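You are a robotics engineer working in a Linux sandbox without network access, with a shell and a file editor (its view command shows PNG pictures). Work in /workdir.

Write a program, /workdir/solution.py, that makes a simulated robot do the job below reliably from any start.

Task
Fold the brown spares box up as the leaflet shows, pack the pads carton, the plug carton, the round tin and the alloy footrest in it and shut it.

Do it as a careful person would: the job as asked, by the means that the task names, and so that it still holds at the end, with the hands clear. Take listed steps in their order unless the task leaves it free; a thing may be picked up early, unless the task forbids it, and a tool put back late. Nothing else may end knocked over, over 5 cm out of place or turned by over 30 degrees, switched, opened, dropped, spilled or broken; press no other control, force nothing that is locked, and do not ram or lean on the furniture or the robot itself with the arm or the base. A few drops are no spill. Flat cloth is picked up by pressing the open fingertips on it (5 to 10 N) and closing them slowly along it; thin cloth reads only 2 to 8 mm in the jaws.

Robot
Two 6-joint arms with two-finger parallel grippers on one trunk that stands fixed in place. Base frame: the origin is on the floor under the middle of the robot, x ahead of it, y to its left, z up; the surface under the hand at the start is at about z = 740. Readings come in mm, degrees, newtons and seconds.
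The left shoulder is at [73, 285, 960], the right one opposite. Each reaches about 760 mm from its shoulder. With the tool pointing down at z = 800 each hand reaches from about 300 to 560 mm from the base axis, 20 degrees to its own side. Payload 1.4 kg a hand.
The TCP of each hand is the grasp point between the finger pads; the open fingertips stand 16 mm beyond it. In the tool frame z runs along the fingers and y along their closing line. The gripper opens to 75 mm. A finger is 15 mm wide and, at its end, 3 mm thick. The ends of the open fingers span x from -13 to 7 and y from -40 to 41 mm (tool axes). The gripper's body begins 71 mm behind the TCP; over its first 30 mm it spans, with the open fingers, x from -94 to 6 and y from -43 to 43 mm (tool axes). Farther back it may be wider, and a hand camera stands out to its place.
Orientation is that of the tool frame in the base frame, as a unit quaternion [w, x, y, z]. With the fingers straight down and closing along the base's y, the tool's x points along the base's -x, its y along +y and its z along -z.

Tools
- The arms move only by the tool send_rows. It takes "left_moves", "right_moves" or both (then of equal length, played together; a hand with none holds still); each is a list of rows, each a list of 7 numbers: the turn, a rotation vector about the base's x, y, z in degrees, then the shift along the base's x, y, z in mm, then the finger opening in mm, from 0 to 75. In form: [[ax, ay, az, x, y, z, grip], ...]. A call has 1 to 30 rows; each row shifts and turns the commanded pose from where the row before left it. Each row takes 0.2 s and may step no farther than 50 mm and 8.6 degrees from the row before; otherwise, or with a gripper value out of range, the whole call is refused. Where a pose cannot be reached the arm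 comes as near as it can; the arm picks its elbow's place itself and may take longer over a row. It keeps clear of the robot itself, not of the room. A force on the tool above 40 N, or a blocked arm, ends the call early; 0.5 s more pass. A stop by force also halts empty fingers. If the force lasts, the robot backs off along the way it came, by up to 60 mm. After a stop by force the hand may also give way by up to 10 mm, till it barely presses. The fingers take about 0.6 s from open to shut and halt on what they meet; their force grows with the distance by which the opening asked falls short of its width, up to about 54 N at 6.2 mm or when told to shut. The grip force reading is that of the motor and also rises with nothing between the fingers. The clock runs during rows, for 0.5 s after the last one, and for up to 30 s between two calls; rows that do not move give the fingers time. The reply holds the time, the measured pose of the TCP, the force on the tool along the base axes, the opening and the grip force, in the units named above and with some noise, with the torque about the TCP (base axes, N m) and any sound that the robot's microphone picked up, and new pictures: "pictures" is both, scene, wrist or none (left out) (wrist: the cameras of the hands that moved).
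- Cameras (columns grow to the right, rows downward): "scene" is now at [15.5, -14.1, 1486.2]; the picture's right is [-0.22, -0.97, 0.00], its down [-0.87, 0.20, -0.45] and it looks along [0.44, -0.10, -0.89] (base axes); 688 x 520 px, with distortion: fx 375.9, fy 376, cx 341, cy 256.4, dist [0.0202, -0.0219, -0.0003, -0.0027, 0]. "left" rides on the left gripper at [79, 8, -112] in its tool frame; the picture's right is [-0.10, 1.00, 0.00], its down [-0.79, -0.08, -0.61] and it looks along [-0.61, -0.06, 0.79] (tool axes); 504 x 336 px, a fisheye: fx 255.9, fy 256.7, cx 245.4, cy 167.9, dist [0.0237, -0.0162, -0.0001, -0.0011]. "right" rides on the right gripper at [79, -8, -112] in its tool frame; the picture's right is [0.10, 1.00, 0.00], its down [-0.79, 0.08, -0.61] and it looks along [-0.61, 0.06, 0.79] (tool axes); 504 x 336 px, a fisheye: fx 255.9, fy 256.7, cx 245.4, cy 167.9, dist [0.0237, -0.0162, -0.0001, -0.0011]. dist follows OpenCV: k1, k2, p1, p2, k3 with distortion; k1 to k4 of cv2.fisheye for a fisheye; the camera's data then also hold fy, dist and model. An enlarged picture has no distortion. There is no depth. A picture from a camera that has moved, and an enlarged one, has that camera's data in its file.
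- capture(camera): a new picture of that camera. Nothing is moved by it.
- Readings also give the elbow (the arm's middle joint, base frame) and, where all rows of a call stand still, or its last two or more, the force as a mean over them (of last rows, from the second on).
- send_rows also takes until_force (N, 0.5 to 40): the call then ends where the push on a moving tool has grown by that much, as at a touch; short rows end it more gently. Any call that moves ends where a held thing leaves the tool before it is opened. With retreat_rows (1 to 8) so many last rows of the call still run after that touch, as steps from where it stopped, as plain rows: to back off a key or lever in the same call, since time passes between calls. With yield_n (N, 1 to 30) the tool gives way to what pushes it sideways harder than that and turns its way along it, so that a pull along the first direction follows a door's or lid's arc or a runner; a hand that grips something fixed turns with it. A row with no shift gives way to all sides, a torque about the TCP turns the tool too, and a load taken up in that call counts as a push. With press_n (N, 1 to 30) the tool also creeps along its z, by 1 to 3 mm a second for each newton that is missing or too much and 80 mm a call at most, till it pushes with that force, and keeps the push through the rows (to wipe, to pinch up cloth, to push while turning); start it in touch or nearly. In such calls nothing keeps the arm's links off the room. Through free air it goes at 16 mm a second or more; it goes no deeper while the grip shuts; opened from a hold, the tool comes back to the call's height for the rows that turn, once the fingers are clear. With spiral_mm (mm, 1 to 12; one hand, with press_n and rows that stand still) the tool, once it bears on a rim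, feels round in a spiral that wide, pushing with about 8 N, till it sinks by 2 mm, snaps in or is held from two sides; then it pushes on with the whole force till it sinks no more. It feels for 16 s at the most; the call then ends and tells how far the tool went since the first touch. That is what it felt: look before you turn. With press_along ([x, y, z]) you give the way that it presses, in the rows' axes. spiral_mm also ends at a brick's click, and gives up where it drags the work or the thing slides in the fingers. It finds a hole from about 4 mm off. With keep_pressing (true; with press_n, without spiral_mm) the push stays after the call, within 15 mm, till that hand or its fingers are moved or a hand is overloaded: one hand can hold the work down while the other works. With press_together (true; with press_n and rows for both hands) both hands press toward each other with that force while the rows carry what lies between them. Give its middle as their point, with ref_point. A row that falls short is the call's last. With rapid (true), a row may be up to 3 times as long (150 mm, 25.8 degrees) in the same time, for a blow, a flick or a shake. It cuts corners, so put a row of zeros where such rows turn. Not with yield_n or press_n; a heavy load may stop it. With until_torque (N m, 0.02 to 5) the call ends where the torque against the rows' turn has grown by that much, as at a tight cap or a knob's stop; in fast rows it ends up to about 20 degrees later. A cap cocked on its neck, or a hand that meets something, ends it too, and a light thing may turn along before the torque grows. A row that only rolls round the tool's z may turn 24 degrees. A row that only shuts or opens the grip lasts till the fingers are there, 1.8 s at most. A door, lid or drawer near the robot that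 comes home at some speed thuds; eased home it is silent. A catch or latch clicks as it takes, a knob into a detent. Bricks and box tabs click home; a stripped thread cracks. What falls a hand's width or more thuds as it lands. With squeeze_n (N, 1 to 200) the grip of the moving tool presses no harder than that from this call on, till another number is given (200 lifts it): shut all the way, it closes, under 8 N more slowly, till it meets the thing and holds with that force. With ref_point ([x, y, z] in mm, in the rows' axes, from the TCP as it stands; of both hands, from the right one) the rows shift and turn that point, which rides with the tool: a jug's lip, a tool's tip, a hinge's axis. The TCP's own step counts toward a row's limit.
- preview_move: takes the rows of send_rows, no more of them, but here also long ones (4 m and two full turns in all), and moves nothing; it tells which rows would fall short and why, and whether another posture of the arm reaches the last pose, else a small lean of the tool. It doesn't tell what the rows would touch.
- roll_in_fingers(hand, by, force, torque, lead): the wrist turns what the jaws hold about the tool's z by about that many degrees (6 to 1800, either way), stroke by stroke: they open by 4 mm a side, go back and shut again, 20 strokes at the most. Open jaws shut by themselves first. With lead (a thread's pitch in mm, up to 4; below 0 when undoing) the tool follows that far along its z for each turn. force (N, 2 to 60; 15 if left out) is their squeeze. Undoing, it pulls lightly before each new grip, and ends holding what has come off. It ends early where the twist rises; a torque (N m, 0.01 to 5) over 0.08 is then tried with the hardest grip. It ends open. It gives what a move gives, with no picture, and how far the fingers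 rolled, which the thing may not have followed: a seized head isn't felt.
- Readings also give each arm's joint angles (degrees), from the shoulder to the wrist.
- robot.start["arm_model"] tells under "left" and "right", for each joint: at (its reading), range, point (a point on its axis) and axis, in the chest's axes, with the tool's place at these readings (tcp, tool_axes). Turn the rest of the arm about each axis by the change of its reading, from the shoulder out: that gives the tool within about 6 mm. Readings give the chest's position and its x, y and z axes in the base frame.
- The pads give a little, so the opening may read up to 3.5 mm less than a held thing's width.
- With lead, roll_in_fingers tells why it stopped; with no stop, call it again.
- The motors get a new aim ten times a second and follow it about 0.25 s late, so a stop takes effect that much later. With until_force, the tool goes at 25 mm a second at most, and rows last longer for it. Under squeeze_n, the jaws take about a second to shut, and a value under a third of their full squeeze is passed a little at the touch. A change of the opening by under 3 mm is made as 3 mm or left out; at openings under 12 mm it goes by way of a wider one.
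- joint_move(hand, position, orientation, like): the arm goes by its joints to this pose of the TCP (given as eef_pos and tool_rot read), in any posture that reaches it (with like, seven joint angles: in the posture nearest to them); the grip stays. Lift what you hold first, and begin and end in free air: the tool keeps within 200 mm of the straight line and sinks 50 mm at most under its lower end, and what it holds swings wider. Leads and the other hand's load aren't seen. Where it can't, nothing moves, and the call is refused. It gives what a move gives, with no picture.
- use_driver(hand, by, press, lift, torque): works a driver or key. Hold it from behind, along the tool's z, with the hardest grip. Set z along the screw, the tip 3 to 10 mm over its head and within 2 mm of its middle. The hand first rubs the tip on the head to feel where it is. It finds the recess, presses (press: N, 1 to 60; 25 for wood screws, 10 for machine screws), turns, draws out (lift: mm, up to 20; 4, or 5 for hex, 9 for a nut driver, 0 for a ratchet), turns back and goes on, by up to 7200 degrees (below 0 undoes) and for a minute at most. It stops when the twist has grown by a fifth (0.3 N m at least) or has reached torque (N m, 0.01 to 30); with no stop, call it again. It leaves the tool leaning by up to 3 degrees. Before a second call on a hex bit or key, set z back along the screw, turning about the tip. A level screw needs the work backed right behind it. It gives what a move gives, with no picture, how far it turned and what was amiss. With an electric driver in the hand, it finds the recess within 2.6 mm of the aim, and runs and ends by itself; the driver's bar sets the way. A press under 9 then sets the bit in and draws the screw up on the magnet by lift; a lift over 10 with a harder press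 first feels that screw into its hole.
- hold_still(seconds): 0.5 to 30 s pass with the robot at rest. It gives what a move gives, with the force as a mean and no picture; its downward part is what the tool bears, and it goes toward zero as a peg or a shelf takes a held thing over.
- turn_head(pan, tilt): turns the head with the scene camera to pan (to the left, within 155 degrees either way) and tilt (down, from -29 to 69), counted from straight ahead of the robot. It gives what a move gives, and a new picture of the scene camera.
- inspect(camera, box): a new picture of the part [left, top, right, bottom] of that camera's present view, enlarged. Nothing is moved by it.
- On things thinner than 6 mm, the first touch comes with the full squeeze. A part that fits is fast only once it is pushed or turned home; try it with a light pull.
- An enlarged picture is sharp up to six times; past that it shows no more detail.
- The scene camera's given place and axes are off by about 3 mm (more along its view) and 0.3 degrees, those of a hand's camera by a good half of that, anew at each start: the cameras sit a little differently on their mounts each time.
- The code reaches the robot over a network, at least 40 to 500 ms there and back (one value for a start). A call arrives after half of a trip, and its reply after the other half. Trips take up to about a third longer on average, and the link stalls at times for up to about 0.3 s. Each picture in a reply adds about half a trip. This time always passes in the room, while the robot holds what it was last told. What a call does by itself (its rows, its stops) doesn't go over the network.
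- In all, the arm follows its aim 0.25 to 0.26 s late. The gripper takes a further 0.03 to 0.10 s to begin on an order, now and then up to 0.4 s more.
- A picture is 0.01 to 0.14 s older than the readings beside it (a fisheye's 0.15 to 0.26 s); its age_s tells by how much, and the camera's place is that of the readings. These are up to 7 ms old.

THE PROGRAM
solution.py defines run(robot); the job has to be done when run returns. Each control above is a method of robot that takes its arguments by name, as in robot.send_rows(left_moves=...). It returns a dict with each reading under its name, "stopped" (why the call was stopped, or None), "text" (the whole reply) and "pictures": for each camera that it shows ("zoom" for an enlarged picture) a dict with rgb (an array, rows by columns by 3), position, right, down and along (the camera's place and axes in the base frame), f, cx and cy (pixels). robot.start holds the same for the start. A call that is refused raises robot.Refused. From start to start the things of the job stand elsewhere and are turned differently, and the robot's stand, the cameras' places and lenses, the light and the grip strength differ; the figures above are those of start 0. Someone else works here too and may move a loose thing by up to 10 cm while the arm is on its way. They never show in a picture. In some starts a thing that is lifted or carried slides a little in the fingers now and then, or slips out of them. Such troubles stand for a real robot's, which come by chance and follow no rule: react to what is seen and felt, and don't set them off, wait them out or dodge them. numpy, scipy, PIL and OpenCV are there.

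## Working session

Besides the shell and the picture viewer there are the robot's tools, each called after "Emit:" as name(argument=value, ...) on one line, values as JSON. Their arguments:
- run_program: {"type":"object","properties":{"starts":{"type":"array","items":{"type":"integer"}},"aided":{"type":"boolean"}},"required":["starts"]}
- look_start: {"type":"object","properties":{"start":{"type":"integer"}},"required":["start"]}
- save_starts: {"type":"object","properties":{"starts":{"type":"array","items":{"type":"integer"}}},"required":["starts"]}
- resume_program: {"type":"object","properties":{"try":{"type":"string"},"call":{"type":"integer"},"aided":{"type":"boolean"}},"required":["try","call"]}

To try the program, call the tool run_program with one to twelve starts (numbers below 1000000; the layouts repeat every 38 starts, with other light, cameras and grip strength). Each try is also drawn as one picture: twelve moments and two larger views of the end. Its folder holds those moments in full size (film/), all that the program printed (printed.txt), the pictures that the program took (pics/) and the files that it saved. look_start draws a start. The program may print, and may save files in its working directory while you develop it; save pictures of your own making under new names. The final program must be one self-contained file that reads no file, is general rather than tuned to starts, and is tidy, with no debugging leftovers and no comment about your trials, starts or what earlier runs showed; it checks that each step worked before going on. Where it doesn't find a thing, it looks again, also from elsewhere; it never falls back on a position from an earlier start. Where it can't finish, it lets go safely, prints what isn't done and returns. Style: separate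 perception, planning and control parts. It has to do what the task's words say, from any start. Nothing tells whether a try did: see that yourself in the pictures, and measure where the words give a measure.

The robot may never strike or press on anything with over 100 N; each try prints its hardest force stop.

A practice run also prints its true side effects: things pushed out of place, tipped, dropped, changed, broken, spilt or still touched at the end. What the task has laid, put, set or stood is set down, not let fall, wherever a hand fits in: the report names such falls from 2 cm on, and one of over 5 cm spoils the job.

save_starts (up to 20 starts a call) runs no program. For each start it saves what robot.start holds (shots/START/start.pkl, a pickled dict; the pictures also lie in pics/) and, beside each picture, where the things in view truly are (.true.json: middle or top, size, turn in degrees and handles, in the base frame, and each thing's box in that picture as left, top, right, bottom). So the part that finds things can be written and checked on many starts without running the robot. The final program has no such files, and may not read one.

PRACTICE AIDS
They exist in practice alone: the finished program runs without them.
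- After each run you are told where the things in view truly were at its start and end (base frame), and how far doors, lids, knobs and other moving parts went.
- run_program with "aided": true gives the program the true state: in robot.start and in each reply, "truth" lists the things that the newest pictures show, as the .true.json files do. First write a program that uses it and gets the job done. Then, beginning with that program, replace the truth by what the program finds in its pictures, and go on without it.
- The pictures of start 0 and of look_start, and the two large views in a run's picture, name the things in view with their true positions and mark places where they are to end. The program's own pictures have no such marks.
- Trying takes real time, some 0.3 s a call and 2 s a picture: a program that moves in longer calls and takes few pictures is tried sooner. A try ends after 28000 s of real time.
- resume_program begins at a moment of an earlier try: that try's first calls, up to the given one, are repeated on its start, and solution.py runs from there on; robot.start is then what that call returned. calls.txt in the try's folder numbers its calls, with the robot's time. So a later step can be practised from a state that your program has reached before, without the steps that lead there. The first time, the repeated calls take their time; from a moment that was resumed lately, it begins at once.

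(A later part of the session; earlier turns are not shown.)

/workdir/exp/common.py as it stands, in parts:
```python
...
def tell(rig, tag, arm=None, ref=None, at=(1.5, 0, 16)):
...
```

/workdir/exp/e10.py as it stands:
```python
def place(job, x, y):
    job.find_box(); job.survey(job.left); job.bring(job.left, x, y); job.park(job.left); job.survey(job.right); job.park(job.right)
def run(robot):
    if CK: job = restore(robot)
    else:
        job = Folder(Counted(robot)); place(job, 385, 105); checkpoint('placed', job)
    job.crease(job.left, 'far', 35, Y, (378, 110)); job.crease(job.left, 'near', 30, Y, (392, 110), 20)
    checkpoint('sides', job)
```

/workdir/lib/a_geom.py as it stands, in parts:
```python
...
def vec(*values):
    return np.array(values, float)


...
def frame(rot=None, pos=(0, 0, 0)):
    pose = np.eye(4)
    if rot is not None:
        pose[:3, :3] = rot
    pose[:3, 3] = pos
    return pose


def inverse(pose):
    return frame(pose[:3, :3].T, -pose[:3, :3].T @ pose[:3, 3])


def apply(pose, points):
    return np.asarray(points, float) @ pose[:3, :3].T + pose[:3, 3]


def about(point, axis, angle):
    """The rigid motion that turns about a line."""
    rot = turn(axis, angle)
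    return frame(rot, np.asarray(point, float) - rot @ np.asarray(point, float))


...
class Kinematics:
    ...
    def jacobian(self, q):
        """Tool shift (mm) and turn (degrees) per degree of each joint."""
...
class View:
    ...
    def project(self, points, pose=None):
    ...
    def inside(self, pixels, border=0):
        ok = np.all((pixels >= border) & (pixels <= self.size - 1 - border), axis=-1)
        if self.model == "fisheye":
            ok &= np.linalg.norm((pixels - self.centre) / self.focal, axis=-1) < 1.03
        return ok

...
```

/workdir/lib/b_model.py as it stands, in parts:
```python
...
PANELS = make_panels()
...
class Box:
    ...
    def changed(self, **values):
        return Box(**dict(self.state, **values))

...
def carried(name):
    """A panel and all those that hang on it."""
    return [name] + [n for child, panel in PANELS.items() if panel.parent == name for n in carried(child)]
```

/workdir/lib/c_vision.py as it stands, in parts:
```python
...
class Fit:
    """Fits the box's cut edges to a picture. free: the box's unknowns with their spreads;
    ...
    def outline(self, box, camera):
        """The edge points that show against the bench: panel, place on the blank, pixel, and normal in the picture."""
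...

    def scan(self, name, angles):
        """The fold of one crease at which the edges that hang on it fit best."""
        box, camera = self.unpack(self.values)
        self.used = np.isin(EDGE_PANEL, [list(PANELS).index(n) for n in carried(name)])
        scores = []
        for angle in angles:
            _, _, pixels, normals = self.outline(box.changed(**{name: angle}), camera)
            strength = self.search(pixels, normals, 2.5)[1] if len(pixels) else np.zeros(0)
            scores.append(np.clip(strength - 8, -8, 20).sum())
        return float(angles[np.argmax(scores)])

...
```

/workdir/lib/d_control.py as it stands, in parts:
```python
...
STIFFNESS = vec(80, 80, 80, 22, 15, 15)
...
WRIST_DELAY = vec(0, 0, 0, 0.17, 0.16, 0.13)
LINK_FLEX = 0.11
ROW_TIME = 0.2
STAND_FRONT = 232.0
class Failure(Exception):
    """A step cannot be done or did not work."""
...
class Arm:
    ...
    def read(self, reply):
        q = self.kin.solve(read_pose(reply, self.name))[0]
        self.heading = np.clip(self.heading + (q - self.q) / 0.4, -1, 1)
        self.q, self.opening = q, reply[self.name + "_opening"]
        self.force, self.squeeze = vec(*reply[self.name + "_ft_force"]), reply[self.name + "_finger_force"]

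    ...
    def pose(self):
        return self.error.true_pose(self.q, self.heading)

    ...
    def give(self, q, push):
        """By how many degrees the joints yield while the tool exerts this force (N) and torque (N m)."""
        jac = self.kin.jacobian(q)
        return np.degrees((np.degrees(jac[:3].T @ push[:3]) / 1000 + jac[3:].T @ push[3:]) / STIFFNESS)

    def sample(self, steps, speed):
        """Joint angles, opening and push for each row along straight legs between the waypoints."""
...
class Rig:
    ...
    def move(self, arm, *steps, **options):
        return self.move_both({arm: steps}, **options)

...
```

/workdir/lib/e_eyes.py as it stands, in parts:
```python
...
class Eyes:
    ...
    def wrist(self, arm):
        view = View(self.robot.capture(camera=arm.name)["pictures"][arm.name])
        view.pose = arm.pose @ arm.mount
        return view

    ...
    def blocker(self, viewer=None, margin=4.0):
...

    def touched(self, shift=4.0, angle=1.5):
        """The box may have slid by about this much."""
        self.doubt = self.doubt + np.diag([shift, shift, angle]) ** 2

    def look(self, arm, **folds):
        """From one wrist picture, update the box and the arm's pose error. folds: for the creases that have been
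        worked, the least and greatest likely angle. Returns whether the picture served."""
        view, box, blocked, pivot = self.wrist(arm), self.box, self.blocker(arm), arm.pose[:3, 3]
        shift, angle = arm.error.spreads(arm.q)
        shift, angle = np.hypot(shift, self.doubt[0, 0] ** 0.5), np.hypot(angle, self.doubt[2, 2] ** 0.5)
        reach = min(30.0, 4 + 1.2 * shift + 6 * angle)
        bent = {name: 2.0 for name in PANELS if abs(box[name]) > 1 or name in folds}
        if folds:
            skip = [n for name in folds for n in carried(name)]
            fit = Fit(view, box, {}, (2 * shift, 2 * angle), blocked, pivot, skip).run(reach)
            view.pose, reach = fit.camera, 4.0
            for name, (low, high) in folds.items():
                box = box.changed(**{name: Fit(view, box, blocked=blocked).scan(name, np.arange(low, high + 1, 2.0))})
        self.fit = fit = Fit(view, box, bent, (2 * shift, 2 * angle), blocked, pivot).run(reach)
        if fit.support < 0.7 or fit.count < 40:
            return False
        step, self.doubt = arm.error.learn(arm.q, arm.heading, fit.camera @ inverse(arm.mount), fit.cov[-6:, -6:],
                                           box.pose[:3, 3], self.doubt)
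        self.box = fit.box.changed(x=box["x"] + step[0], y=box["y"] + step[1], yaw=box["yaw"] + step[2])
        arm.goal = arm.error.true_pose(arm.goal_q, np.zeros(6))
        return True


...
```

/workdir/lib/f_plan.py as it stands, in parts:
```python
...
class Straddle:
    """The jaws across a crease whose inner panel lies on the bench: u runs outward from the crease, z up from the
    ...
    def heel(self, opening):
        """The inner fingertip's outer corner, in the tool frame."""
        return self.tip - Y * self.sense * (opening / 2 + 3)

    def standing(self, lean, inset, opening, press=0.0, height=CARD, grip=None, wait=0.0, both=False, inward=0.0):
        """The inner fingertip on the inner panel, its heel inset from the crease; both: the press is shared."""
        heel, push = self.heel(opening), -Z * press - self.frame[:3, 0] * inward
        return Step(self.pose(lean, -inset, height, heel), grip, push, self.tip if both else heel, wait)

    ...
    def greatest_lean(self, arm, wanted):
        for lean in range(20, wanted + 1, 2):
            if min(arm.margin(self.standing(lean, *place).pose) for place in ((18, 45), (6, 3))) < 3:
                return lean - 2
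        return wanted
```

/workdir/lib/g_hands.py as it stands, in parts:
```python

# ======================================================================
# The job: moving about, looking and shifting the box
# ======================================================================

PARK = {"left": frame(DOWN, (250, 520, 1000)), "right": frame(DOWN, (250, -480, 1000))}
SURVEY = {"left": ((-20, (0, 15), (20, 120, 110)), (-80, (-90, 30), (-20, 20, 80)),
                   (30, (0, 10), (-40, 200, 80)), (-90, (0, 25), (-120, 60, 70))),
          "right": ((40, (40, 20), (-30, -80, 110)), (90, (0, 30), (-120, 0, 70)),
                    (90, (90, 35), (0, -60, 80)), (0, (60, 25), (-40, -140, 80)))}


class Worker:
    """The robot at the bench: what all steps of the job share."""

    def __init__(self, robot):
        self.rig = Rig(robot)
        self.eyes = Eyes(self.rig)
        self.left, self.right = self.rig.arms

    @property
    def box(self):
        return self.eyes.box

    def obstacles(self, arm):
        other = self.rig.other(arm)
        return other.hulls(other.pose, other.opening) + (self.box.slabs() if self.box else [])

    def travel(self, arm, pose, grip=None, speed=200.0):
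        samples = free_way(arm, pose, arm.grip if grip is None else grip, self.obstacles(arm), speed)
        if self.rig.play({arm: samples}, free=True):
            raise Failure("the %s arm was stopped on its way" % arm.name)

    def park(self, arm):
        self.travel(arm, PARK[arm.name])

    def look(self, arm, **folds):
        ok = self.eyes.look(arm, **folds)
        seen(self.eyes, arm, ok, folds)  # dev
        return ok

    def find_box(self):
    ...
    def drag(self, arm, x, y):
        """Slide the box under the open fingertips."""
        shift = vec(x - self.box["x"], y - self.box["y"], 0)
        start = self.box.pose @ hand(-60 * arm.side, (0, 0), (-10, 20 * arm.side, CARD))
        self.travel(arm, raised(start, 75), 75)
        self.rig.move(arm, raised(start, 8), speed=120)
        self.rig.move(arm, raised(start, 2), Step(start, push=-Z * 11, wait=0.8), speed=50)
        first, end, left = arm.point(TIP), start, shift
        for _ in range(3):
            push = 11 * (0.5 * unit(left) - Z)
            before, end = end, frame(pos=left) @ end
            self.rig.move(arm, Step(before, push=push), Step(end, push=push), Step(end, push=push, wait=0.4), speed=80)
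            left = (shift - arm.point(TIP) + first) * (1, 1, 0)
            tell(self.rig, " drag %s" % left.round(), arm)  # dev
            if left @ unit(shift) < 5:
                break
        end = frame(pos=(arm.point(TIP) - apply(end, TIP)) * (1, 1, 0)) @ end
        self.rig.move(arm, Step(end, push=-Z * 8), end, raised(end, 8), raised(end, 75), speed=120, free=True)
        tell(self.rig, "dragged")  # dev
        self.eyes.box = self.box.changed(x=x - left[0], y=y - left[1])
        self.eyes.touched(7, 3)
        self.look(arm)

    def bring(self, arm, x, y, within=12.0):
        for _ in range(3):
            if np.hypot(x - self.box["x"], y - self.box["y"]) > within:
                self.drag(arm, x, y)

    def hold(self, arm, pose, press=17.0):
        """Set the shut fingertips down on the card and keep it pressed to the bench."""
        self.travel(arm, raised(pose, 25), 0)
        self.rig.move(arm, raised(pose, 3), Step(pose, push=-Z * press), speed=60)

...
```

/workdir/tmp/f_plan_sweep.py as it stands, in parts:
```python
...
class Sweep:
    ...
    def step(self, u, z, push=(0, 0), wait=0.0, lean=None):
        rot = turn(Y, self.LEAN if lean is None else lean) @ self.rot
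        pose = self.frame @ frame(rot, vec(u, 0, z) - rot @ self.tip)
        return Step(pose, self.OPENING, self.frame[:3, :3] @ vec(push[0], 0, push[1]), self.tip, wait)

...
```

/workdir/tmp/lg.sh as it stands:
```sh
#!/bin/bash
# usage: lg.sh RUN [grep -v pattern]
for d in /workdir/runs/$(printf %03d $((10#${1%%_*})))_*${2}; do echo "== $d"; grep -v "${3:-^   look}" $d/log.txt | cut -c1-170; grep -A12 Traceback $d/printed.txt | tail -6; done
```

Emit:
run_program(starts=[7,69], aided=true)

```text
start 7: the program crashed; ended at 199 s after 74 calls; force stops 1, the hardest at 40 N; side effects: none; picture: runs/033_start7/film.png
truly, at the start (base frame, mm): brown spares box middle [436.0, 144.0, 741.0], turned -5.0 degrees; pads carton middle [523.0, -240.0, 750.0], turned 156.0 degrees; brown spares box inside top [436.0, 146.0, 743.0], turned -5.0 degrees; plug carton middle [558.0, -116.0, 750.0], turned 81.0 degrees; round tin middle [422.0, -156.0, 750.0], turned -177.0 degrees; alloy footrest middle [232.0, -233.0, 750.0], turned -169.0 degrees; brown spares box left side middle [318.0, 154.0, 741.0], turned to 0.0 degrees (shut 90.0, open 0.0); brown spares box left front ear middle [309.0, 42.0, 741.0], turned to -0.0 degrees (shut 90.0, open 0.0); brown spares box front wall middle [427.0, 31.0, 741.0], turned to -0.0 degrees (shut 90.0, open 0.0); brown spares box wall top middle [425.0, 2.0, 741.0], turned to -0.0 degrees (shut 90.0, open 0.0); brown spares box inner wall middle [422.0, -28.0, 741.0], turned to -0.0 degrees (shut 90.0, open 0.0); brown spares box left back ear middle [328.0, 266.0, 741.0], turned to 0.0 degrees (shut 90.0, open 0.0); brown spares box back wall middle [445.0, 257.0, 741.0], turned to -0.0 degrees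 (shut 90.0, open 0.0); brown spares box right side middle [554.0, 135.0, 741.0], turned to 0.0 degrees (shut 90.0, open 0.0); brown spares box right front ear middle [545.0, 23.0, 741.0], turned to -0.0 degrees (shut 90.0, open 0.0); brown spares box left lid wing middle [347.0, 377.0, 741.0], turned to 0.0 degrees (shut 90.0, open 0.0)
truly, at the end (base frame, mm): brown spares box middle [320.0, 128.0, 741.0], turned -8.0 degrees; pads carton middle [523.0, -240.0, 750.0], turned 156.0 degrees; brown spares box inside top [321.0, 130.0, 743.0], turned -8.0 degrees; plug carton middle [558.0, -116.0, 750.0], turned 81.0 degrees; round tin middle [422.0, -156.0, 750.0], turned -177.0 degrees; alloy footrest middle [232.0, -233.0, 750.0], turned -169.0 degrees; brown spares box right side middle [437.0, 112.0, 748.0], turned to 13.9 degrees (shut 90.0, open 0.0); brown spares box right back ear middle [453.0, 223.0, 748.0], turned to 0.4 degrees (shut 90.0, open 0.0); brown spares box right front ear middle [420.0, 0.0, 748.0], turned to 0.5 degrees (shut 90.0, open 0.0); brown spares box back wall middle [337.0, 240.0, 742.0], turned to 0.0 degrees (shut 90.0, open 0.0); brown spares box front wall middle [304.0, 16.0, 742.0], turned to 0.3 degrees (shut 90.0, open 0.0); brown spares box right lid wing middle [459.0, 335.0, 742.0], turned to 1.1 degrees (shut 90.0, open 0.0); brown spares box wall top middle [300.0, -13.0, 742.0], turned to -0.1 degrees (shut 90.0, open 0.0); brown spares box lid middle [352.0, 347.0, 742.0], turned to -0.0 degrees (shut 90.0, open 0.0); brown spares box inner wall middle [296.0, -42.0, 742.0], turned to -0.0 degrees (shut 90.0, open 0.0); brown spares box left side middle [203.0, 145.0, 742.0], turned to 0.2 degrees (shut 90.0, open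 0.0)
truly, parts that move: brown spares box left side turns from 90 (shut) to 0 (open) degrees: 0 at the start, 0 to 0.2 on the way, 0.2 at the end; brown spares box left front ear turns from 90 (shut) to 0 (open) degrees: -0 at the start, -0 to -0 on the way, -0 at the end; brown spares box front wall turns from 90 (shut) to 0 (open) degrees: -0 at the start, -0 to 0.9 on the way, 0.3 at the end; brown spares box wall top turns from 90 (shut) to 0 (open) degrees: -0 at the start, -0.1 to -0 on the way, -0.1 at the end; brown spares box inner wall turns from 90 (shut) to 0 (open) degrees: -0 at the start, -0 to -0 on the way, -0 at the end; brown spares box left back ear turns from 90 (shut) to 0 (open) degrees: 0 at the start, 0 to 0.3 on the way, 0.3 at the end; brown spares box back wall turns from 90 (shut) to 0 (open) degrees: -0 at the start, -0 to 2.5 on the way, 0 at the end; brown spares box right side turns from 90 (shut) to 0 (open) degrees: 0 at the start, 0 to 85.1 on the way, 13.9 at the end
Traceback (most recent call last):
  File "solution.py", line 1233, in run
    job.crease(job.left, 'far', 35, Y, (378, 110)); job.crease(job.left, 'near', 30, Y, (392, 110), 20)
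    ~~~~~~~~~~^^^^^^^^^^^^^^^^^^^^^^^^^^^^^^^^^^^^
  File "solution.py", line 1144, in crease
    raise Failure("the %s panel does not stay up" % name)
<run_path>.Failure: the far panel does not stay up

start 69: the program ran to its end; ended at 260 s after 101 calls; force stops 3, the hardest at 40 N; side effects: none; picture: runs/033_start69/film.png
truly, at the start (base frame, mm): brown spares box middle [432.0, 77.0, 741.0], turned -3.0 degrees; pads carton middle [396.0, -259.0, 750.0], turned 18.0 degrees; brown spares box inside top [432.0, 79.0, 743.0], turned -3.0 degrees; plug carton middle [460.0, -370.0, 750.0], turned -86.0 degrees; round tin middle [233.0, -145.0, 750.0], turned 157.0 degrees; alloy footrest middle [436.0, -174.0, 750.0], turned -15.0 degrees; brown spares box left side middle [314.0, 84.0, 741.0], turned to 0.0 degrees (shut 90.0, open 0.0); brown spares box left front ear middle [308.0, -29.0, 741.0], turned to -0.0 degrees (shut 90.0, open 0.0); brown spares box left back ear middle [320.0, 196.0, 741.0], turned to 0.0 degrees (shut 90.0, open 0.0); brown spares box front wall middle [426.0, -36.0, 741.0], turned to -0.0 degrees (shut 90.0, open 0.0); brown spares box back wall middle [438.0, 191.0, 741.0], turned to -0.0 degrees (shut 90.0, open 0.0); brown spares box wall top middle [424.0, -66.0, 741.0], turned to -0.0 degrees (shut 90.0, open 0.0); brown spares box inner wall middle [423.0, -95.0, 741.0], turned to -0.0 degrees (shut 90.0, open 0.0); brown spares box right side middle [550.0, 71.0, 741.0], turned to 0.0 degrees (shut 90.0, open 0.0); brown spares box left lid wing middle [336.0, 308.0, 741.0], turned to 0.0 degrees (shut 90.0, open 0.0); brown spares box right front ear middle [544.0, -41.0, 741.0], turned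 to -0.0 degrees (shut 90.0, open 0.0)
truly, at the end (base frame, mm): brown spares box middle [380.0, 112.0, 741.0], turned 4.0 degrees; pads carton middle [396.0, -259.0, 750.0], turned 18.0 degrees; brown spares box inside top [380.0, 114.0, 743.0], turned 4.0 degrees; plug carton middle [460.0, -370.0, 750.0], turned -86.0 degrees; round tin middle [233.0, -145.0, 750.0], turned 157.0 degrees; alloy footrest middle [436.0, -174.0, 750.0], turned -15.0 degrees; brown spares box left side middle [281.0, 105.0, 767.0], turned to 73.8 degrees (shut 90.0, open 0.0); brown spares box left back ear middle [273.0, 217.0, 767.0], turned to -1.0 degrees (shut 90.0, open 0.0); brown spares box back wall middle [372.0, 225.0, 741.0], turned to -0.0 degrees (shut 90.0, open 0.0); brown spares box left front ear middle [289.0, -7.0, 767.0], turned to -1.0 degrees (shut 90.0, open 0.0); brown spares box front wall middle [388.0, -1.0, 742.0], turned to 0.0 degrees (shut 90.0, open 0.0); brown spares box right side middle [477.0, 119.0, 768.0], turned to 77.8 degrees (shut 90.0, open 0.0); brown spares box left lid wing middle [257.0, 329.0, 742.0], turned to 0.1 degrees (shut 90.0, open 0.0); brown spares box right back ear middle [471.0, 231.0, 767.0], turned to -4.0 degrees (shut 90.0, open 0.0); brown spares box wall top middle [390.0, -31.0, 742.0], turned to -0.0 degrees (shut 90.0, open 0.0); brown spares box lid middle [364.0, 333.0, 741.0], turned to 0.0 degrees (shut 90.0, open 0.0)
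truly, parts that move: brown spares box left side turns from 90 (shut) to 0 (open) degrees: 0 at the start, 0 to 140.5 on the way, 73.8 at the end; brown spares box left front ear turns from 90 (shut) to 0 (open) degrees: -0 at the start, -7.6 to 0.4 on the way, -1 at the end; brown spares box left back ear turns from 90 (shut) to 0 (open) degrees: 0 at the start, -7.6 to 0.3 on the way, -1 at the end; brown spares box front wall turns from 90 (shut) to 0 (open) degrees: -0 at the start, -0 to 0.8 on the way, 0 at the end; brown spares box back wall turns from 90 (shut) to 0 (open) degrees: -0 at the start, -0 to 2.3 on the way, -0 at the end; brown spares box wall top turns from 90 (shut) to 0 (open) degrees: -0 at the start, -0.1 to -0 on the way, -0 at the end; brown spares box inner wall turns from 90 (shut) to 0 (open) degrees: -0 at the start, -0 to -0 on the way, -0 at the end; brown spares box right side turns from 90 (shut) to 0 (open) degrees: 0 at the start, 0 to 144.8 on the way, 77.8 at the end
```

```bash
cd /workdir && tmp/lg.sh 33 "" "^   look . True" | cut -c1-150
```

```text
== /workdir/runs/033_start69
[32.7] drag [-7 8 -0] l g 74.8 gF 0 tip [379 119 742] off [ 3 -7 -1] rot [-2 -1 0] F [ 7 -3 11] lag 55/10 | (387 90 741 -5 0)  
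[34.6] drag [-0 1 -0] l g 74.8 gF 0 tip [373 126 742] off [ 4 -7 -1] rot [-2 -1 1] F [ 4 -5 11] lag 54/10 | (379 95 741 -5 0)  
[37.2] dragged |   
CHECKPOINT placed 26
[69.0] drag [-3 3 -0] l g 74.8 gF 0 tip [369 132 741] off [-1 1 -2] rot [-0 0 0] F [ 4 -5 10] lag 46/8 | (376 100 741 -5 0)  
[71.7] dragged |   
[79.8] shut l g 62.1 gF 16 tip [-14  2 -1] off [ 1 2 -4] rot [ 0 -0 -0] F [ 6 -2 22] lag 80/9 | (379 99 741 -5 0)  
[82.3] lever 30 63 l g 47.5 gF 0 tip [-12  4 -5] off [ -3  4 -12] rot [ 0 -1 -0] F [ 2 2 19] lag 112/19 | far=11  
[86.5] far | (371 102 741 -5 0)  
[94.0] shut l g 62.6 gF 14 tip [-15  0 -1] off [-0 1 -3] rot [ 0 -0 -0] F [ 2 -1 22] lag 80/9 | (373 102 741 -5 0)  
[98.1] lever 54 54 l g 39.7 gF 2 tip [-7 -1 7] off [0 0 0] rot [0 0 0] F [ 1 1 -0] lag 0/0 | (362 103 741 -5 0) far=70 STOP row 14 (left hand): blocke
[102.2] far | (350 107 741 -5 0) far=33  
   look l False n 65 sup 0.56 miss [ 6. -4. -5.  0.  1. -0.] box 375 105 -5.1 far 6(33)
[109.6] shut l g 51.0 gF 6 tip [-10  1 -1] off [-1 1 -4] rot [ 0 1 -1] F [ 2 0 23] lag 77/8 | (360 105 754 -4 8) far=8 back=2  
[114.3] lever 54 54 l g 40.0 gF 0 tip [-7 1 0] off [0 0 0] rot [0 0 0] F [ 1 -1 1] lag 0/0 | (357 106 741 -5 0) far=12 back=0 STOP row 14 (left hand):
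[118.3] far | far=19  
[125.8] shut l g 54.8 gF 13 tip [-13  1 -2] off [-2 1 -4] rot [ 0 1 -1] F [ 5 -2 23] lag 71/7 | (359 106 741 -4 0)  
[130.2] lever 54 54 l g 39.4 gF 3 tip [-5 -2 5] off [0 0 0] rot [0 0 0] F [ 0 -0 0] lag 0/0 | (355 106 741 -4 0) far=85 STOP row 14 (left hand): block
[134.2] far | (345 110 741 -5 0) far=34  
   look l False n 80 sup 0.62 miss [12. -5. -1. -0. -0. -0.] box 363 110 -4.8 far 24(34)
[141.9] shut l g 51.8 gF 6 tip [-14  1 -2] off [-4 1 -4] rot [ 0 1 -1] F [ 3 -2 23] lag 70/7 | (353 110 741 -5 0)  
[146.1] lever 54 54 l g 39.7 gF 3 tip [-8 -2 4] off [0 0 0] rot [0 0 0] F [ 1 -0 0] lag 0/0 | far=86 STOP row 14 (left hand): blocked (hand on somethi
[150.1] far | (336 115 741 -5 0) far=45  
   look l False n 61 sup 0.52 miss [12. -5. -1. -0. -0. -0.] box 363 110 -4.8 far 24(45)
[157.7] shut l g 51.8 gF 7 tip [-12  1 -1] off [-2 1 -3] rot [ 0 0 -0] F [ 2 -1 21] lag 69/7 | (341 113 752 -4 7) far=7  
[161.9] lever 54 54 l g 41.3 gF 0 tip [-7 2 -0] off [0 0 0] rot [0 0 0] F [ 0 -1 0] lag 0/0 | (341 112 741 -3 0) STOP row 14 (left hand): blocked (han
[166.1] far | (336 114 741 -3 0) far=20  
[173.5] shut l g 57.2 gF 14 tip [-13  1 -1] off [-1 1 -4] rot [ 0 -0 -0] F [ 6 -2 23] lag 62/7 | (338 114 741 -3 0)  
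[177.2] lever 54 54 l g 41.6 gF 8 tip [-15  0 -2] off [ -2  0 -10] rot [-2 -1 -1] F [ 6 -2 18] lag 114/23 | (330 114 741 -3 0) far=87  
[180.9] pinch l g 2.2 gF 60 tip [-7 -1 3] off [ 0 -1 -0] rot [-2 -1 0] F [-4 2 13] lag 41/8 | (345 109 741 -1 0) far=145 far_back=-18 far_front=-18  
[185.3] far | (330 113 741 -2 0) far=79 far_back=-4 far_front=-4  
[194.9] drag [ 4 -5 0] l g 74.5 gF 0 tip [379 136 741] off [-3 5 -2] rot [1 1 0] F [-9 2 12] lag 30/5 | (380 113 741 0 0)  
[197.5] dragged |   
[206.2] shut l g 71.8 gF 2 tip [-11 -3  1] off [0 0 0] rot [0 0 0] F [-1 2 6] lag 0/0 | far_front=0 STOP row 13 (left hand): F 40 N 
[208.4] near |   
[215.9] shut l g 59.4 gF 17 tip [-6 -7 -3] off [ 7 -7 -5] rot [2 2 1] F [-8 1 30] lag 38/6 | (376 113 741 0 0)  
[219.4] lever 48 56 l g 42.9 gF 0 tip [-4 -5 -0] off [ 7 -5 -8] rot [ 1 2 -1] F [-6 -2 16] lag 66/13 | (378 113 741 0 0) near=12  
[224.1] near | (385 114 741 0 0)  
[230.1] shut l g 68.6 gF 1 tip [-10 -4  1] off [0 0 0] rot [0 0 0] F [0 1 6] lag 0/0 |  STOP row 13 (left hand): F 40 N 
[232.3] near |   
[239.3] shut l g 68.9 gF 3 tip [-10 -5  1] off [0 0 0] rot [0 0 0] F [0 0 6] lag 0/0 | (383 114 741 0 0) STOP row 14 (left hand): F 40 N 
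[241.5] near | (385 114 741 0 0)  
[249.1] shut l g 59.1 gF 14 tip [-5 -9 -2] off [ 8 -9 -5] rot [2 2 0] F [-7 0 30] lag 39/6 | (381 114 741 0 0)  
[252.4] lever 46 57 l g 47.5 gF 11 tip [-1 -7 0] off [11 -7 -6] rot [ 1 3 -1] F [-7 -0 17] lag 70/13 | (383 115 741 0 0) near=64  
[256.0] pinch l g 2.2 gF 57 tip [10 -8 17] off [0 0 0] rot [0 0 0] F [ 2 -0 2] lag 0/0 | (352 117 741 2 0) near=140 near_back=-8 near_front=-8 far=78 
[259.6] near | (380 112 741 4 0) near=74 near_back=0 near_front=0  
CHECKPOINT sides 101
== /workdir/runs/033_start7
[32.3] drag [-24 -17  0] l g 75.0 gF 0 tip [403 141 743] off [0 0 0] rot [0 0 0] F [-4 2 1] lag 0/0 | (409 127 741 -6 0) STOP row 7 (left hand): F 40 
[34.9] drag [22 18 -0] l g 74.8 gF 0 tip [354 105 742] off [ 1 -3 -1] rot [-0 0 -1] F [ 8 -0 10] lag 39/6 | (371 102 741 -8 0)  
[37.6] dragged |   
[45.3] drag [-0 -1 0] l g 74.8 gF 0 tip [382 130 742] off [ 4 3 -1] rot [ 1 0 -0] F [-7 -1 11] lag 25/3 | (380 108 741 -8 0)  
[47.9] dragged |   
CHECKPOINT placed 32
[79.3] shut l g 58.0 gF 15 tip [-11 -0 -2] off [ 1 -0 -4] rot [-0 -0 0] F [ 7 -4 21] lag 84/10 | (382 108 741 -8 0)  
[82.0] lever 30 63 l g 47.5 gF 0 tip [-8 -0 -5] off [ 1 -0 -12] rot [-1 -2 -0] F [ 3 -0 17] lag 122/21 | (379 108 741 -8 0) far=11  
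[86.3] far | (366 112 741 -8 0)  
[93.9] shut l g 56.8 gF 12 tip [-11 -0 -1] off [ 1 -0 -4] rot [ 0 -0 -0] F [ 6 -2 21] lag 80/10 | (368 111 741 -8 0)  
[98.7] lever 54 54 l g 39.8 gF 3 tip [-10 -1  9] off [0 0 0] rot [0 0 0] F [ 0 -0 2] lag 0/0 | (356 114 741 -8 0) far=74 STOP row 14 (left hand): bloc
[102.9] far | (342 118 741 -9 0) far=36  
   look l False n 62 sup 0.63 miss [16. -4. -6. -0.  1.  0.] box 371 105 -7.8 far 5(36)
[110.6] shut l g 52.4 gF 4 tip [-11 -2 -2] off [-1 -2 -4] rot [-0 0 -0] F [ 6 -3 25] lag 76/9 | (354 114 755 -7 8) far=8 back=2  
[114.8] lever 54 54 l g 39.6 gF 0 tip [-9 -3 2] off [0 0 0] rot [0 0 0] F [ 0 -1 2] lag 0/0 | (351 117 741 -9 0) far=11 back=0 STOP row 14 (left hand)
[118.9] far | (346 119 742 -9 0) far=20  
[126.6] shut l g 56.6 gF 14 tip [-12 -2 -2] off [ 0 -2 -4] rot [-0 0 -0] F [ 3 -2 22] lag 70/8 | (348 119 741 -9 0)  
[130.8] lever 54 54 l g 39.8 gF 2 tip [-6 -4 6] off [0 0 0] rot [0 0 0] F [0 1 0] lag 0/0 | (341 120 741 -8 0) far=85 STOP row 14 (left hand): blocked
[134.8] far | (321 127 741 -9 0) far=43  
   look l False n 61 sup 0.53 miss [23. -6. -2. -0.  1.  2.] box 349 113 -9.2 far 6(43)
[142.4] shut l g 51.4 gF 4 tip [-11 -2 -1] off [-1 -2 -4] rot [-0 0 -0] F [ 5 -2 22] lag 67/8 | (331 124 750 -8 5) far=6  
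[146.6] lever 54 54 l g 39.3 gF 0 tip [-11 -2  2] off [0 0 0] rot [0 0 0] F [-0 -0 1] lag 0/0 | (326 128 741 -10 0) STOP row 14 (left hand): blocked (
[150.7] far | (320 130 741 -10 0) far=19  
   look l False n 60 sup 0.54 miss [23. -6. -2. -0.  1.  2.] box 349 113 -9.2 far 6(19)
[158.4] shut l g 51.0 gF 4 tip [-9 -1 -1] off [-0 -1 -4] rot [-0 0 -0] F [ 5 -3 22] lag 67/7 | (328 128 744 -9 2) far=0  
[162.6] lever 54 54 l g 39.0 gF 0 tip [-9 -1 2] off [0 0 0] rot [0 0 0] F [ 2 -1 1] lag 0/0 | (324 128 741 -9 0) STOP row 14 (left hand): blocked (han
[166.7] far | (320 130 742 -10 0) far=15  
   look l False n 62 sup 0.46 miss [23. -6. -2. -0.  1.  2.] box 349 113 -9.2 far 6(15)
[174.5] shut l g 51.4 gF 5 tip [-10 -1 -1] off [-1 -1 -4] rot [ 0 0 -0] F [ 4 -2 22] lag 67/8 | (329 127 743 -9 1) far=0  
[178.6] lever 54 54 l g 39.3 gF 0 tip [-10 -1  1] off [0 0 0] rot [0 0 0] F [ 0 -1 2] lag 0/0 | (324 127 741 -9 0) STOP row 14 (left hand): blocked (h
[182.7] far | (320 129 741 -9 0) far=14  
   look l False n 68 sup 0.51 miss [23. -6. -2. -0.  1.  2.] box 349 113 -9.2 far 6(14)
[190.4] shut l g 52.5 gF 5 tip [-10 -1 -1] off [-0 -1 -3] rot [-0 0 -0] F [ 3 -2 22] lag 67/8 | (327 128 743 -8 1) far=0  
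[194.6] lever 54 54 l g 41.9 gF 0 tip [-11 -2  1] off [0 0 0] rot [0 0 0] F [ 0 -0 1] lag 0/0 | (323 128 741 -8 0) STOP row 14 (left hand): blocked (h
[198.7] far | (320 128 741 -8 0) far=14  
   look l False n 69 sup 0.51 miss [23. -6. -2. -0.  1.  2.] box 349 113 -9.2 far 6(14)
  File "solution.py", line 1233, in run
    job.crease(job.left, 'far', 35, Y, (378, 110)); job.crease(job.left, 'near', 30, Y, (392, 110), 20)
    ~~~~~~~~~~^^^^^^^^^^^^^^^^^^^^^^^^^^^^^^^^^^^^
  File "solution.py", line 1144, in crease
    raise Failure("the %s panel does not stay up" % name)
<run_path>.Failure: the far panel does not stay up
```

```bash
cd /workdir && grep -h "lever" runs/033_start69/joints.txt runs/033_start7/joints.txt runs/032_start7/joints.txt runs/031_start31/joints.txt | grep -v "dq \[ *-\?0\. *-\?0\. " | cut -c1-110; grep -h -o "stopped in row.*" runs/033_start69/stops.txt | sort | uniq -c | cut -c1-420
```

```text
 lever 30 63           dq [ 0.4  5.7  3.7  9.3 -6.3  3.4] tau [ 0.93  7.91  4.86  1.58 -1.42  0.53] lead [ 1. 
 lever 54 54           dq [ 0.7  4.3  3.3 15.7 -6.   4.1] tau [ 0.28  7.35  5.33  3.23 -1.13  0.79] lead [ 1. 
 lever 48 56           dq [ -0.8   3.1  -0.7 -13.1   3.8  -2.9] tau [-1.32  3.44 -0.89 -3.43  1.07 -0.68] lead
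 lever 46 57           dq [ -0.8   3.4  -0.6 -14.2   3.3  -2.5] tau [-1.19  3.41 -1.25 -3.56  0.77 -0.58] lead
 lever 30 63           dq [ 0.5  5.1  4.4 11.5 -5.8  3.7] tau [ 0.32  7.7   5.44  2.14 -1.07  0.54] lead [ 1. 
 lever 30 63           dq [ 0.   4.1  2.8  7.5 -4.8  2.1] tau [-0.06  6.08  4.62  1.73 -0.7   0.45] lead [ 1. 
 lever 56 54           dq [ 0.4  4.1  3.2 12.4 -3.3  2.2] tau [ 0.32  6.24  4.77  2.83 -0.7   0.62] lead [ 1. 
 lever 56 54           dq [ 0.8  4.2  3.5 12.4 -3.4  2.6] tau [ 0.78  6.31  4.    2.74 -1.08  0.59] lead [ 1. 
 lever 30 63           dq [-0.2  5.6  3.1  6.1 -6.1  2.5] tau [ 0.02  7.89  4.41  1.12 -1.22  0.47] lead [ 1. 
 lever 50 49           dq [ 0.7  4.6  3.  12.  -4.5  3.5] tau [ 1.    6.14  4.41  2.29 -1.09  0.62] lead [ 1. 
 lever 30 63           dq [-0.5  4.1  1.7 -9.8 -0.1 -2.1] tau [-0.11  5.88  2.26 -1.97  0.09 -0.39] lead [-1. 
 lever 38 59           dq [-0.5  3.3  0.7 -9.7  0.6 -1.7] tau [-0.54  4.31  0.23 -2.75  0.31 -0.49] lead [-1. 
 lever 38 39           dq [ -0.5   3.7   0.7 -11.    1.4  -2. ] tau [-0.59  4.42  0.24 -2.86  0.29 -0.48] lead
      2 stopped in row 13 (left hand): the force on the tool passed its limit at 40 N (the readings are from after the stop); the commanded pose is now the measured one
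      1 stopped in row 13 (left hand): the held thing left the tool; the commanded pose is now the measured one
      5 stopped in row 14 (left hand): the arm was blocked (hand on something outside); the commanded pose is now the measured one
      1 stopped in row 14 (left hand): the force on the tool passed its limit at 40 N (the readings are from after the stop); the commanded pose is now the measured one
```

```bash
cd /workdir && python3 - <<'E'
s=open('lib/c_vision.py').read()
s=s.replace('''    def scan(self, name, angles):''','''    def locate(self, shift, angle):
        """The slide of the box on the bench, within these bounds, that lays its outline best on the picture's edges."""
        panels, local, pixels, normals = self.outline(self.start, self.view.pose)
        if len(panels) < 8:
            return np.eye(4)
        points, centre = self.place(self.start, panels, local), self.start.pose[:3, 3]
        width = 5.0 * self.view.focal[0] / np.median(np.linalg.norm(points - self.view.pose[:3, 3], axis=1))
        image = cv2.GaussianBlur(self.image, (0, 0), 0.3 * width)
        steps = np.arange(-shift, shift + 1, 4.0)
        slides = np.array([(x, y, 0) for x in steps for y in steps])
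        best = None
        for yaw in np.arange(-angle, angle + 0.1, 1.5):
            pixels = self.view.project(apply(about(centre, Z, yaw), points[::2]) + slides[:, None])
            fall = self.view.sample(image, pixels - width * normals[::2]) - self.view.sample(image, pixels + width * normals[::2])
            scores = (np.clip(fall, -10, 25) * self.view.inside(pixels, 2)).mean(1) - 0.01 * np.linalg.norm(slides, axis=1)
            if best is None or scores.max() > best[0]:
                best = scores.max(), frame(pos=slides[scores.argmax()]) @ about(centre, Z, yaw)
        return best[1]

    def scan(self, name, angles):''')
open('lib/c_vision.py','w').write(s)
s=open('lib/e_eyes.py').read()
a=s.index("        view, box, blocked, pivot = self.wrist(arm)"); b=s.index("        if fit.support < 0.7 or fit.count < 40:")
s=s[:a]+'''        view, box, blocked, pivot = self.wrist(arm), self.box, self.blocker(arm), arm.pose[:3, 3]
        shift, angle = arm.error.spreads(arm.q)
        reach = min(30.0, 8 + 1.2 * shift + 6 * angle)
        slide, swing = self.doubt[0, 0] ** 0.5, self.doubt[2, 2] ** 0.5
        spreads = (2 * np.hypot(shift, slide), 2 * np.hypot(angle, swing))
        skip = [n for name in folds for n in carried(name)]
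        if slide > 3:
            view.pose = inverse(Fit(view, box, blocked=blocked, skip=skip).locate(3 * slide, 3 * swing)) @ view.pose
        if folds:
            view.pose, reach = Fit(view, box, {}, spreads, blocked, pivot, skip).run(reach).camera, 4.0
            for name, (low, high) in folds.items():
                box = box.changed(**{name: Fit(view, box, blocked=blocked).scan(name, np.arange(low, high + 1, 2.0))})
        bent = {name: 2.0 for name in PANELS if abs(box[name]) > 1 or name in folds}
        self.fit = fit = Fit(view, box, bent, spreads, blocked, pivot).run(reach)
'''+s[b:]
s=s.replace('''    def touched(self, shift=4.0, angle=1.5):
        """The box may have slid by about this much."""
        self.doubt = self.doubt + np.diag([shift, shift, angle]) ** 2''','''    def touched(self, shift=14.0, angle=3.0):
        """The box may have slid by about this much."""
        self.doubt = np.diag(np.maximum(np.diag(self.doubt), vec(shift, shift, angle) ** 2))''')
open('lib/e_eyes.py','w').write(s)
s=open('lib/d_control.py').read()
s=s.replace('''        jac = self.kin.jacobian(q)
        return np.degrees((np.degrees(jac[:3].T @ push[:3]) / 1000 + jac[3:].T @ push[3:]) / STIFFNESS)''','''        jac = self.kin.jacobian(q)
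        give = np.degrees((np.degrees(jac[:3].T @ push[:3]) / 1000 + jac[3:].T @ push[3:]) / STIFFNESS)
        return give / max(1.0, np.abs(give).max() / MOST_GIVE)''').replace("LINK_FLEX = 0.11","LINK_FLEX = 0.11\nMOST_GIVE = 12.0")
open('lib/d_control.py','w').write(s)
s=open('lib/g_hands.py').read()
s=s.replace("self.eyes.touched(7, 3)","self.eyes.touched()")
s=s.replace('''    def hold(self, arm, pose, press=17.0):''','''    def bear_down(self, arm, step, press):
        """Come to rest on a surface with step(force), and return the force to ask for so that it bears press."""
        self.rig.move(arm, step(2.0), step(2.0), step(12.0), step(12.0), speed=40)
        return float(np.clip(12 + 0.8 * (press - arm.force[2]), 10, press + 1))

    def hold(self, arm, pose, press=17.0):''')
open('lib/g_hands.py','w').write(s)
open('lib/h_fold.py','w').write('''

# ======================================================================
# The job: folding
# ======================================================================

class Folder(Worker):
    """Folds the blank up."""

    def stroke(self, arm, jaw, inset, start, lean, press):
        """The inner fingertip stands on the neighbour panel, the outer pad closes on the panel's edge, and the hand
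        rolls inward over its heel. Returns whether the edge is still on the pad, or None after a stop."""
        span = jaw.span(0, inset, start)
        stop = self.rig.move(arm, jaw.standing(-3, inset, arm.grip, press, wait=0.8, both=True),
                             jaw.standing(-3, inset, span, press, grip=span - 22, wait=0.8, both=True),
                             jaw.standing(-3, inset, span, press, wait=0.6, both=True), squeeze_n=16)
        tell(self.rig, " shut %.0f" % press, arm, jaw.frame, jaw.heel(arm.opening))  # dev
        if not stop:
            spans = [(a, jaw.span(a, inset, start)) for a in np.linspace(-3, lean, int(lean / 4) + 1)[1:]]
            stop = self.rig.move(arm, *[jaw.standing(a, inset, span, press * (1 - a / 170), grip=span - 24, inward=2)
                                        for a, span in spans], speed=100)
            tell(self.rig, " lever %d %.0f" % spans[-1], arm, jaw.frame, jaw.heel(arm.opening))  # dev
        return None if stop else arm.opening > arm.grip + 2.5

    def pinch(self, arm, jaw, inset, lean):
        """At a stroke's end, shut the jaws on the panel, which bends it past upright. Returns whether they got it."""
        path = zip(np.linspace(inset, 7, 9), np.linspace(arm.opening - 8, 0, 9), np.linspace(14, 9, 9))
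        self.rig.move(arm, *[jaw.standing(lean, u, max(g, 3), force, grip=g) for u, g, force in path],
                      jaw.standing(lean, 7, 3, 9, wait=0.8), squeeze_n=45)
        tell(self.rig, " pinch", arm, jaw.frame, jaw.heel(arm.opening))  # dev
        return arm.opening < 10

    def lever(self, arm, jaw, start, lean, pinch):
        """Stand across the crease and work the panel up. Returns the angle that it is likely to keep."""
        wide = min(75.0, jaw.depth + 27)
        inset = wide - jaw.depth - 5
        self.rig.move(arm, jaw.standing(-3, inset, wide, height=60, grip=wide), jaw.standing(-3, inset, wide, height=10), speed=110)
        press = self.bear_down(arm, lambda force: jaw.standing(-3, inset, wide, force, wait=0.4, both=True), 22)
        for _ in range(3):
            reach = min(lean, 30) if start < 5 else lean
            held = self.stroke(arm, jaw, inset, start, reach, press)
            if held is None:
                break
            if held and pinch and start >= 5:
                if self.pinch(arm, jaw, inset, lean):
                    inset, wide, start = 7, 45, 0.57 * (lean + 76)
                    break
                inset = 10
            start = max(start, 28.0 if held and reach > 40 else 10.0)
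            if not pinch or arm.push[2] == 0:
                break
            self.rig.move(arm, jaw.standing(reach, inset, wide, 12, grip=wide, wait=0.8),
                          jaw.standing(-3, inset, wide, 12, both=True), speed=130)
        now, press = np.degrees(np.arcsin(jaw.frame[:3, 0] @ arm.goal[:3, 2])), min(10.0, -arm.push[2])
        self.rig.move(arm, jaw.standing(now, inset, wide, press, grip=wide, wait=0.8),
                      jaw.standing(min(now, 10), inset, wide, height=8), jaw.standing(0, inset + 4, wide, height=30),
                      jaw.standing(0, 30, 75, height=75, grip=75), speed=130, free=True, squeeze_n=200)
        return start

    def crease(self, arm, name, along, camera, place, tilt=0.0, lean=54, enough=55):
        """Lever a flat panel up till it keeps the angle enough."""
        for _ in range(5):
            self.bring(arm, *place, 18)
            jaw = Straddle(self.box, name, along, camera, tilt)
            self.travel(arm, jaw.standing(0, 30, 75, height=75).pose, 75)
            self.look(arm)
            jaw = Straddle(self.box, name, along, camera, tilt)
            kept = self.lever(arm, jaw, self.box[name], jaw.greatest_lean(arm, lean), enough > 20)
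            tell(self.rig, name)  # dev
            self.eyes.touched()
            self.look(arm, **{name: (0, 90)})
            if min(kept, self.box[name]) >= enough:
                return
        raise Failure("the %s panel does not stay up" % name)
''')
E
tmp/build.sh exp/e10.py && python3 tmp/fake.py 7 2>&1 | tail -5; tail -5 /tmp/dry/log.txt | cut -c1-60
```

```text
dry run ended: t 391 calls 165 pics 2
[380.4] shut 23 l g 48.80792766223723 gF 5 tip [ 31 -24 -22]
[383.8] lever 50 45 l g 30.86158632570178 gF 5 tip [-37 -2 -
[387.4] pinch l g 0.0 gF 5 tip [-16 -2 -20] off [ -9 -2 -24]
[391.4] near |   
CHECKPOINT sides 165
```

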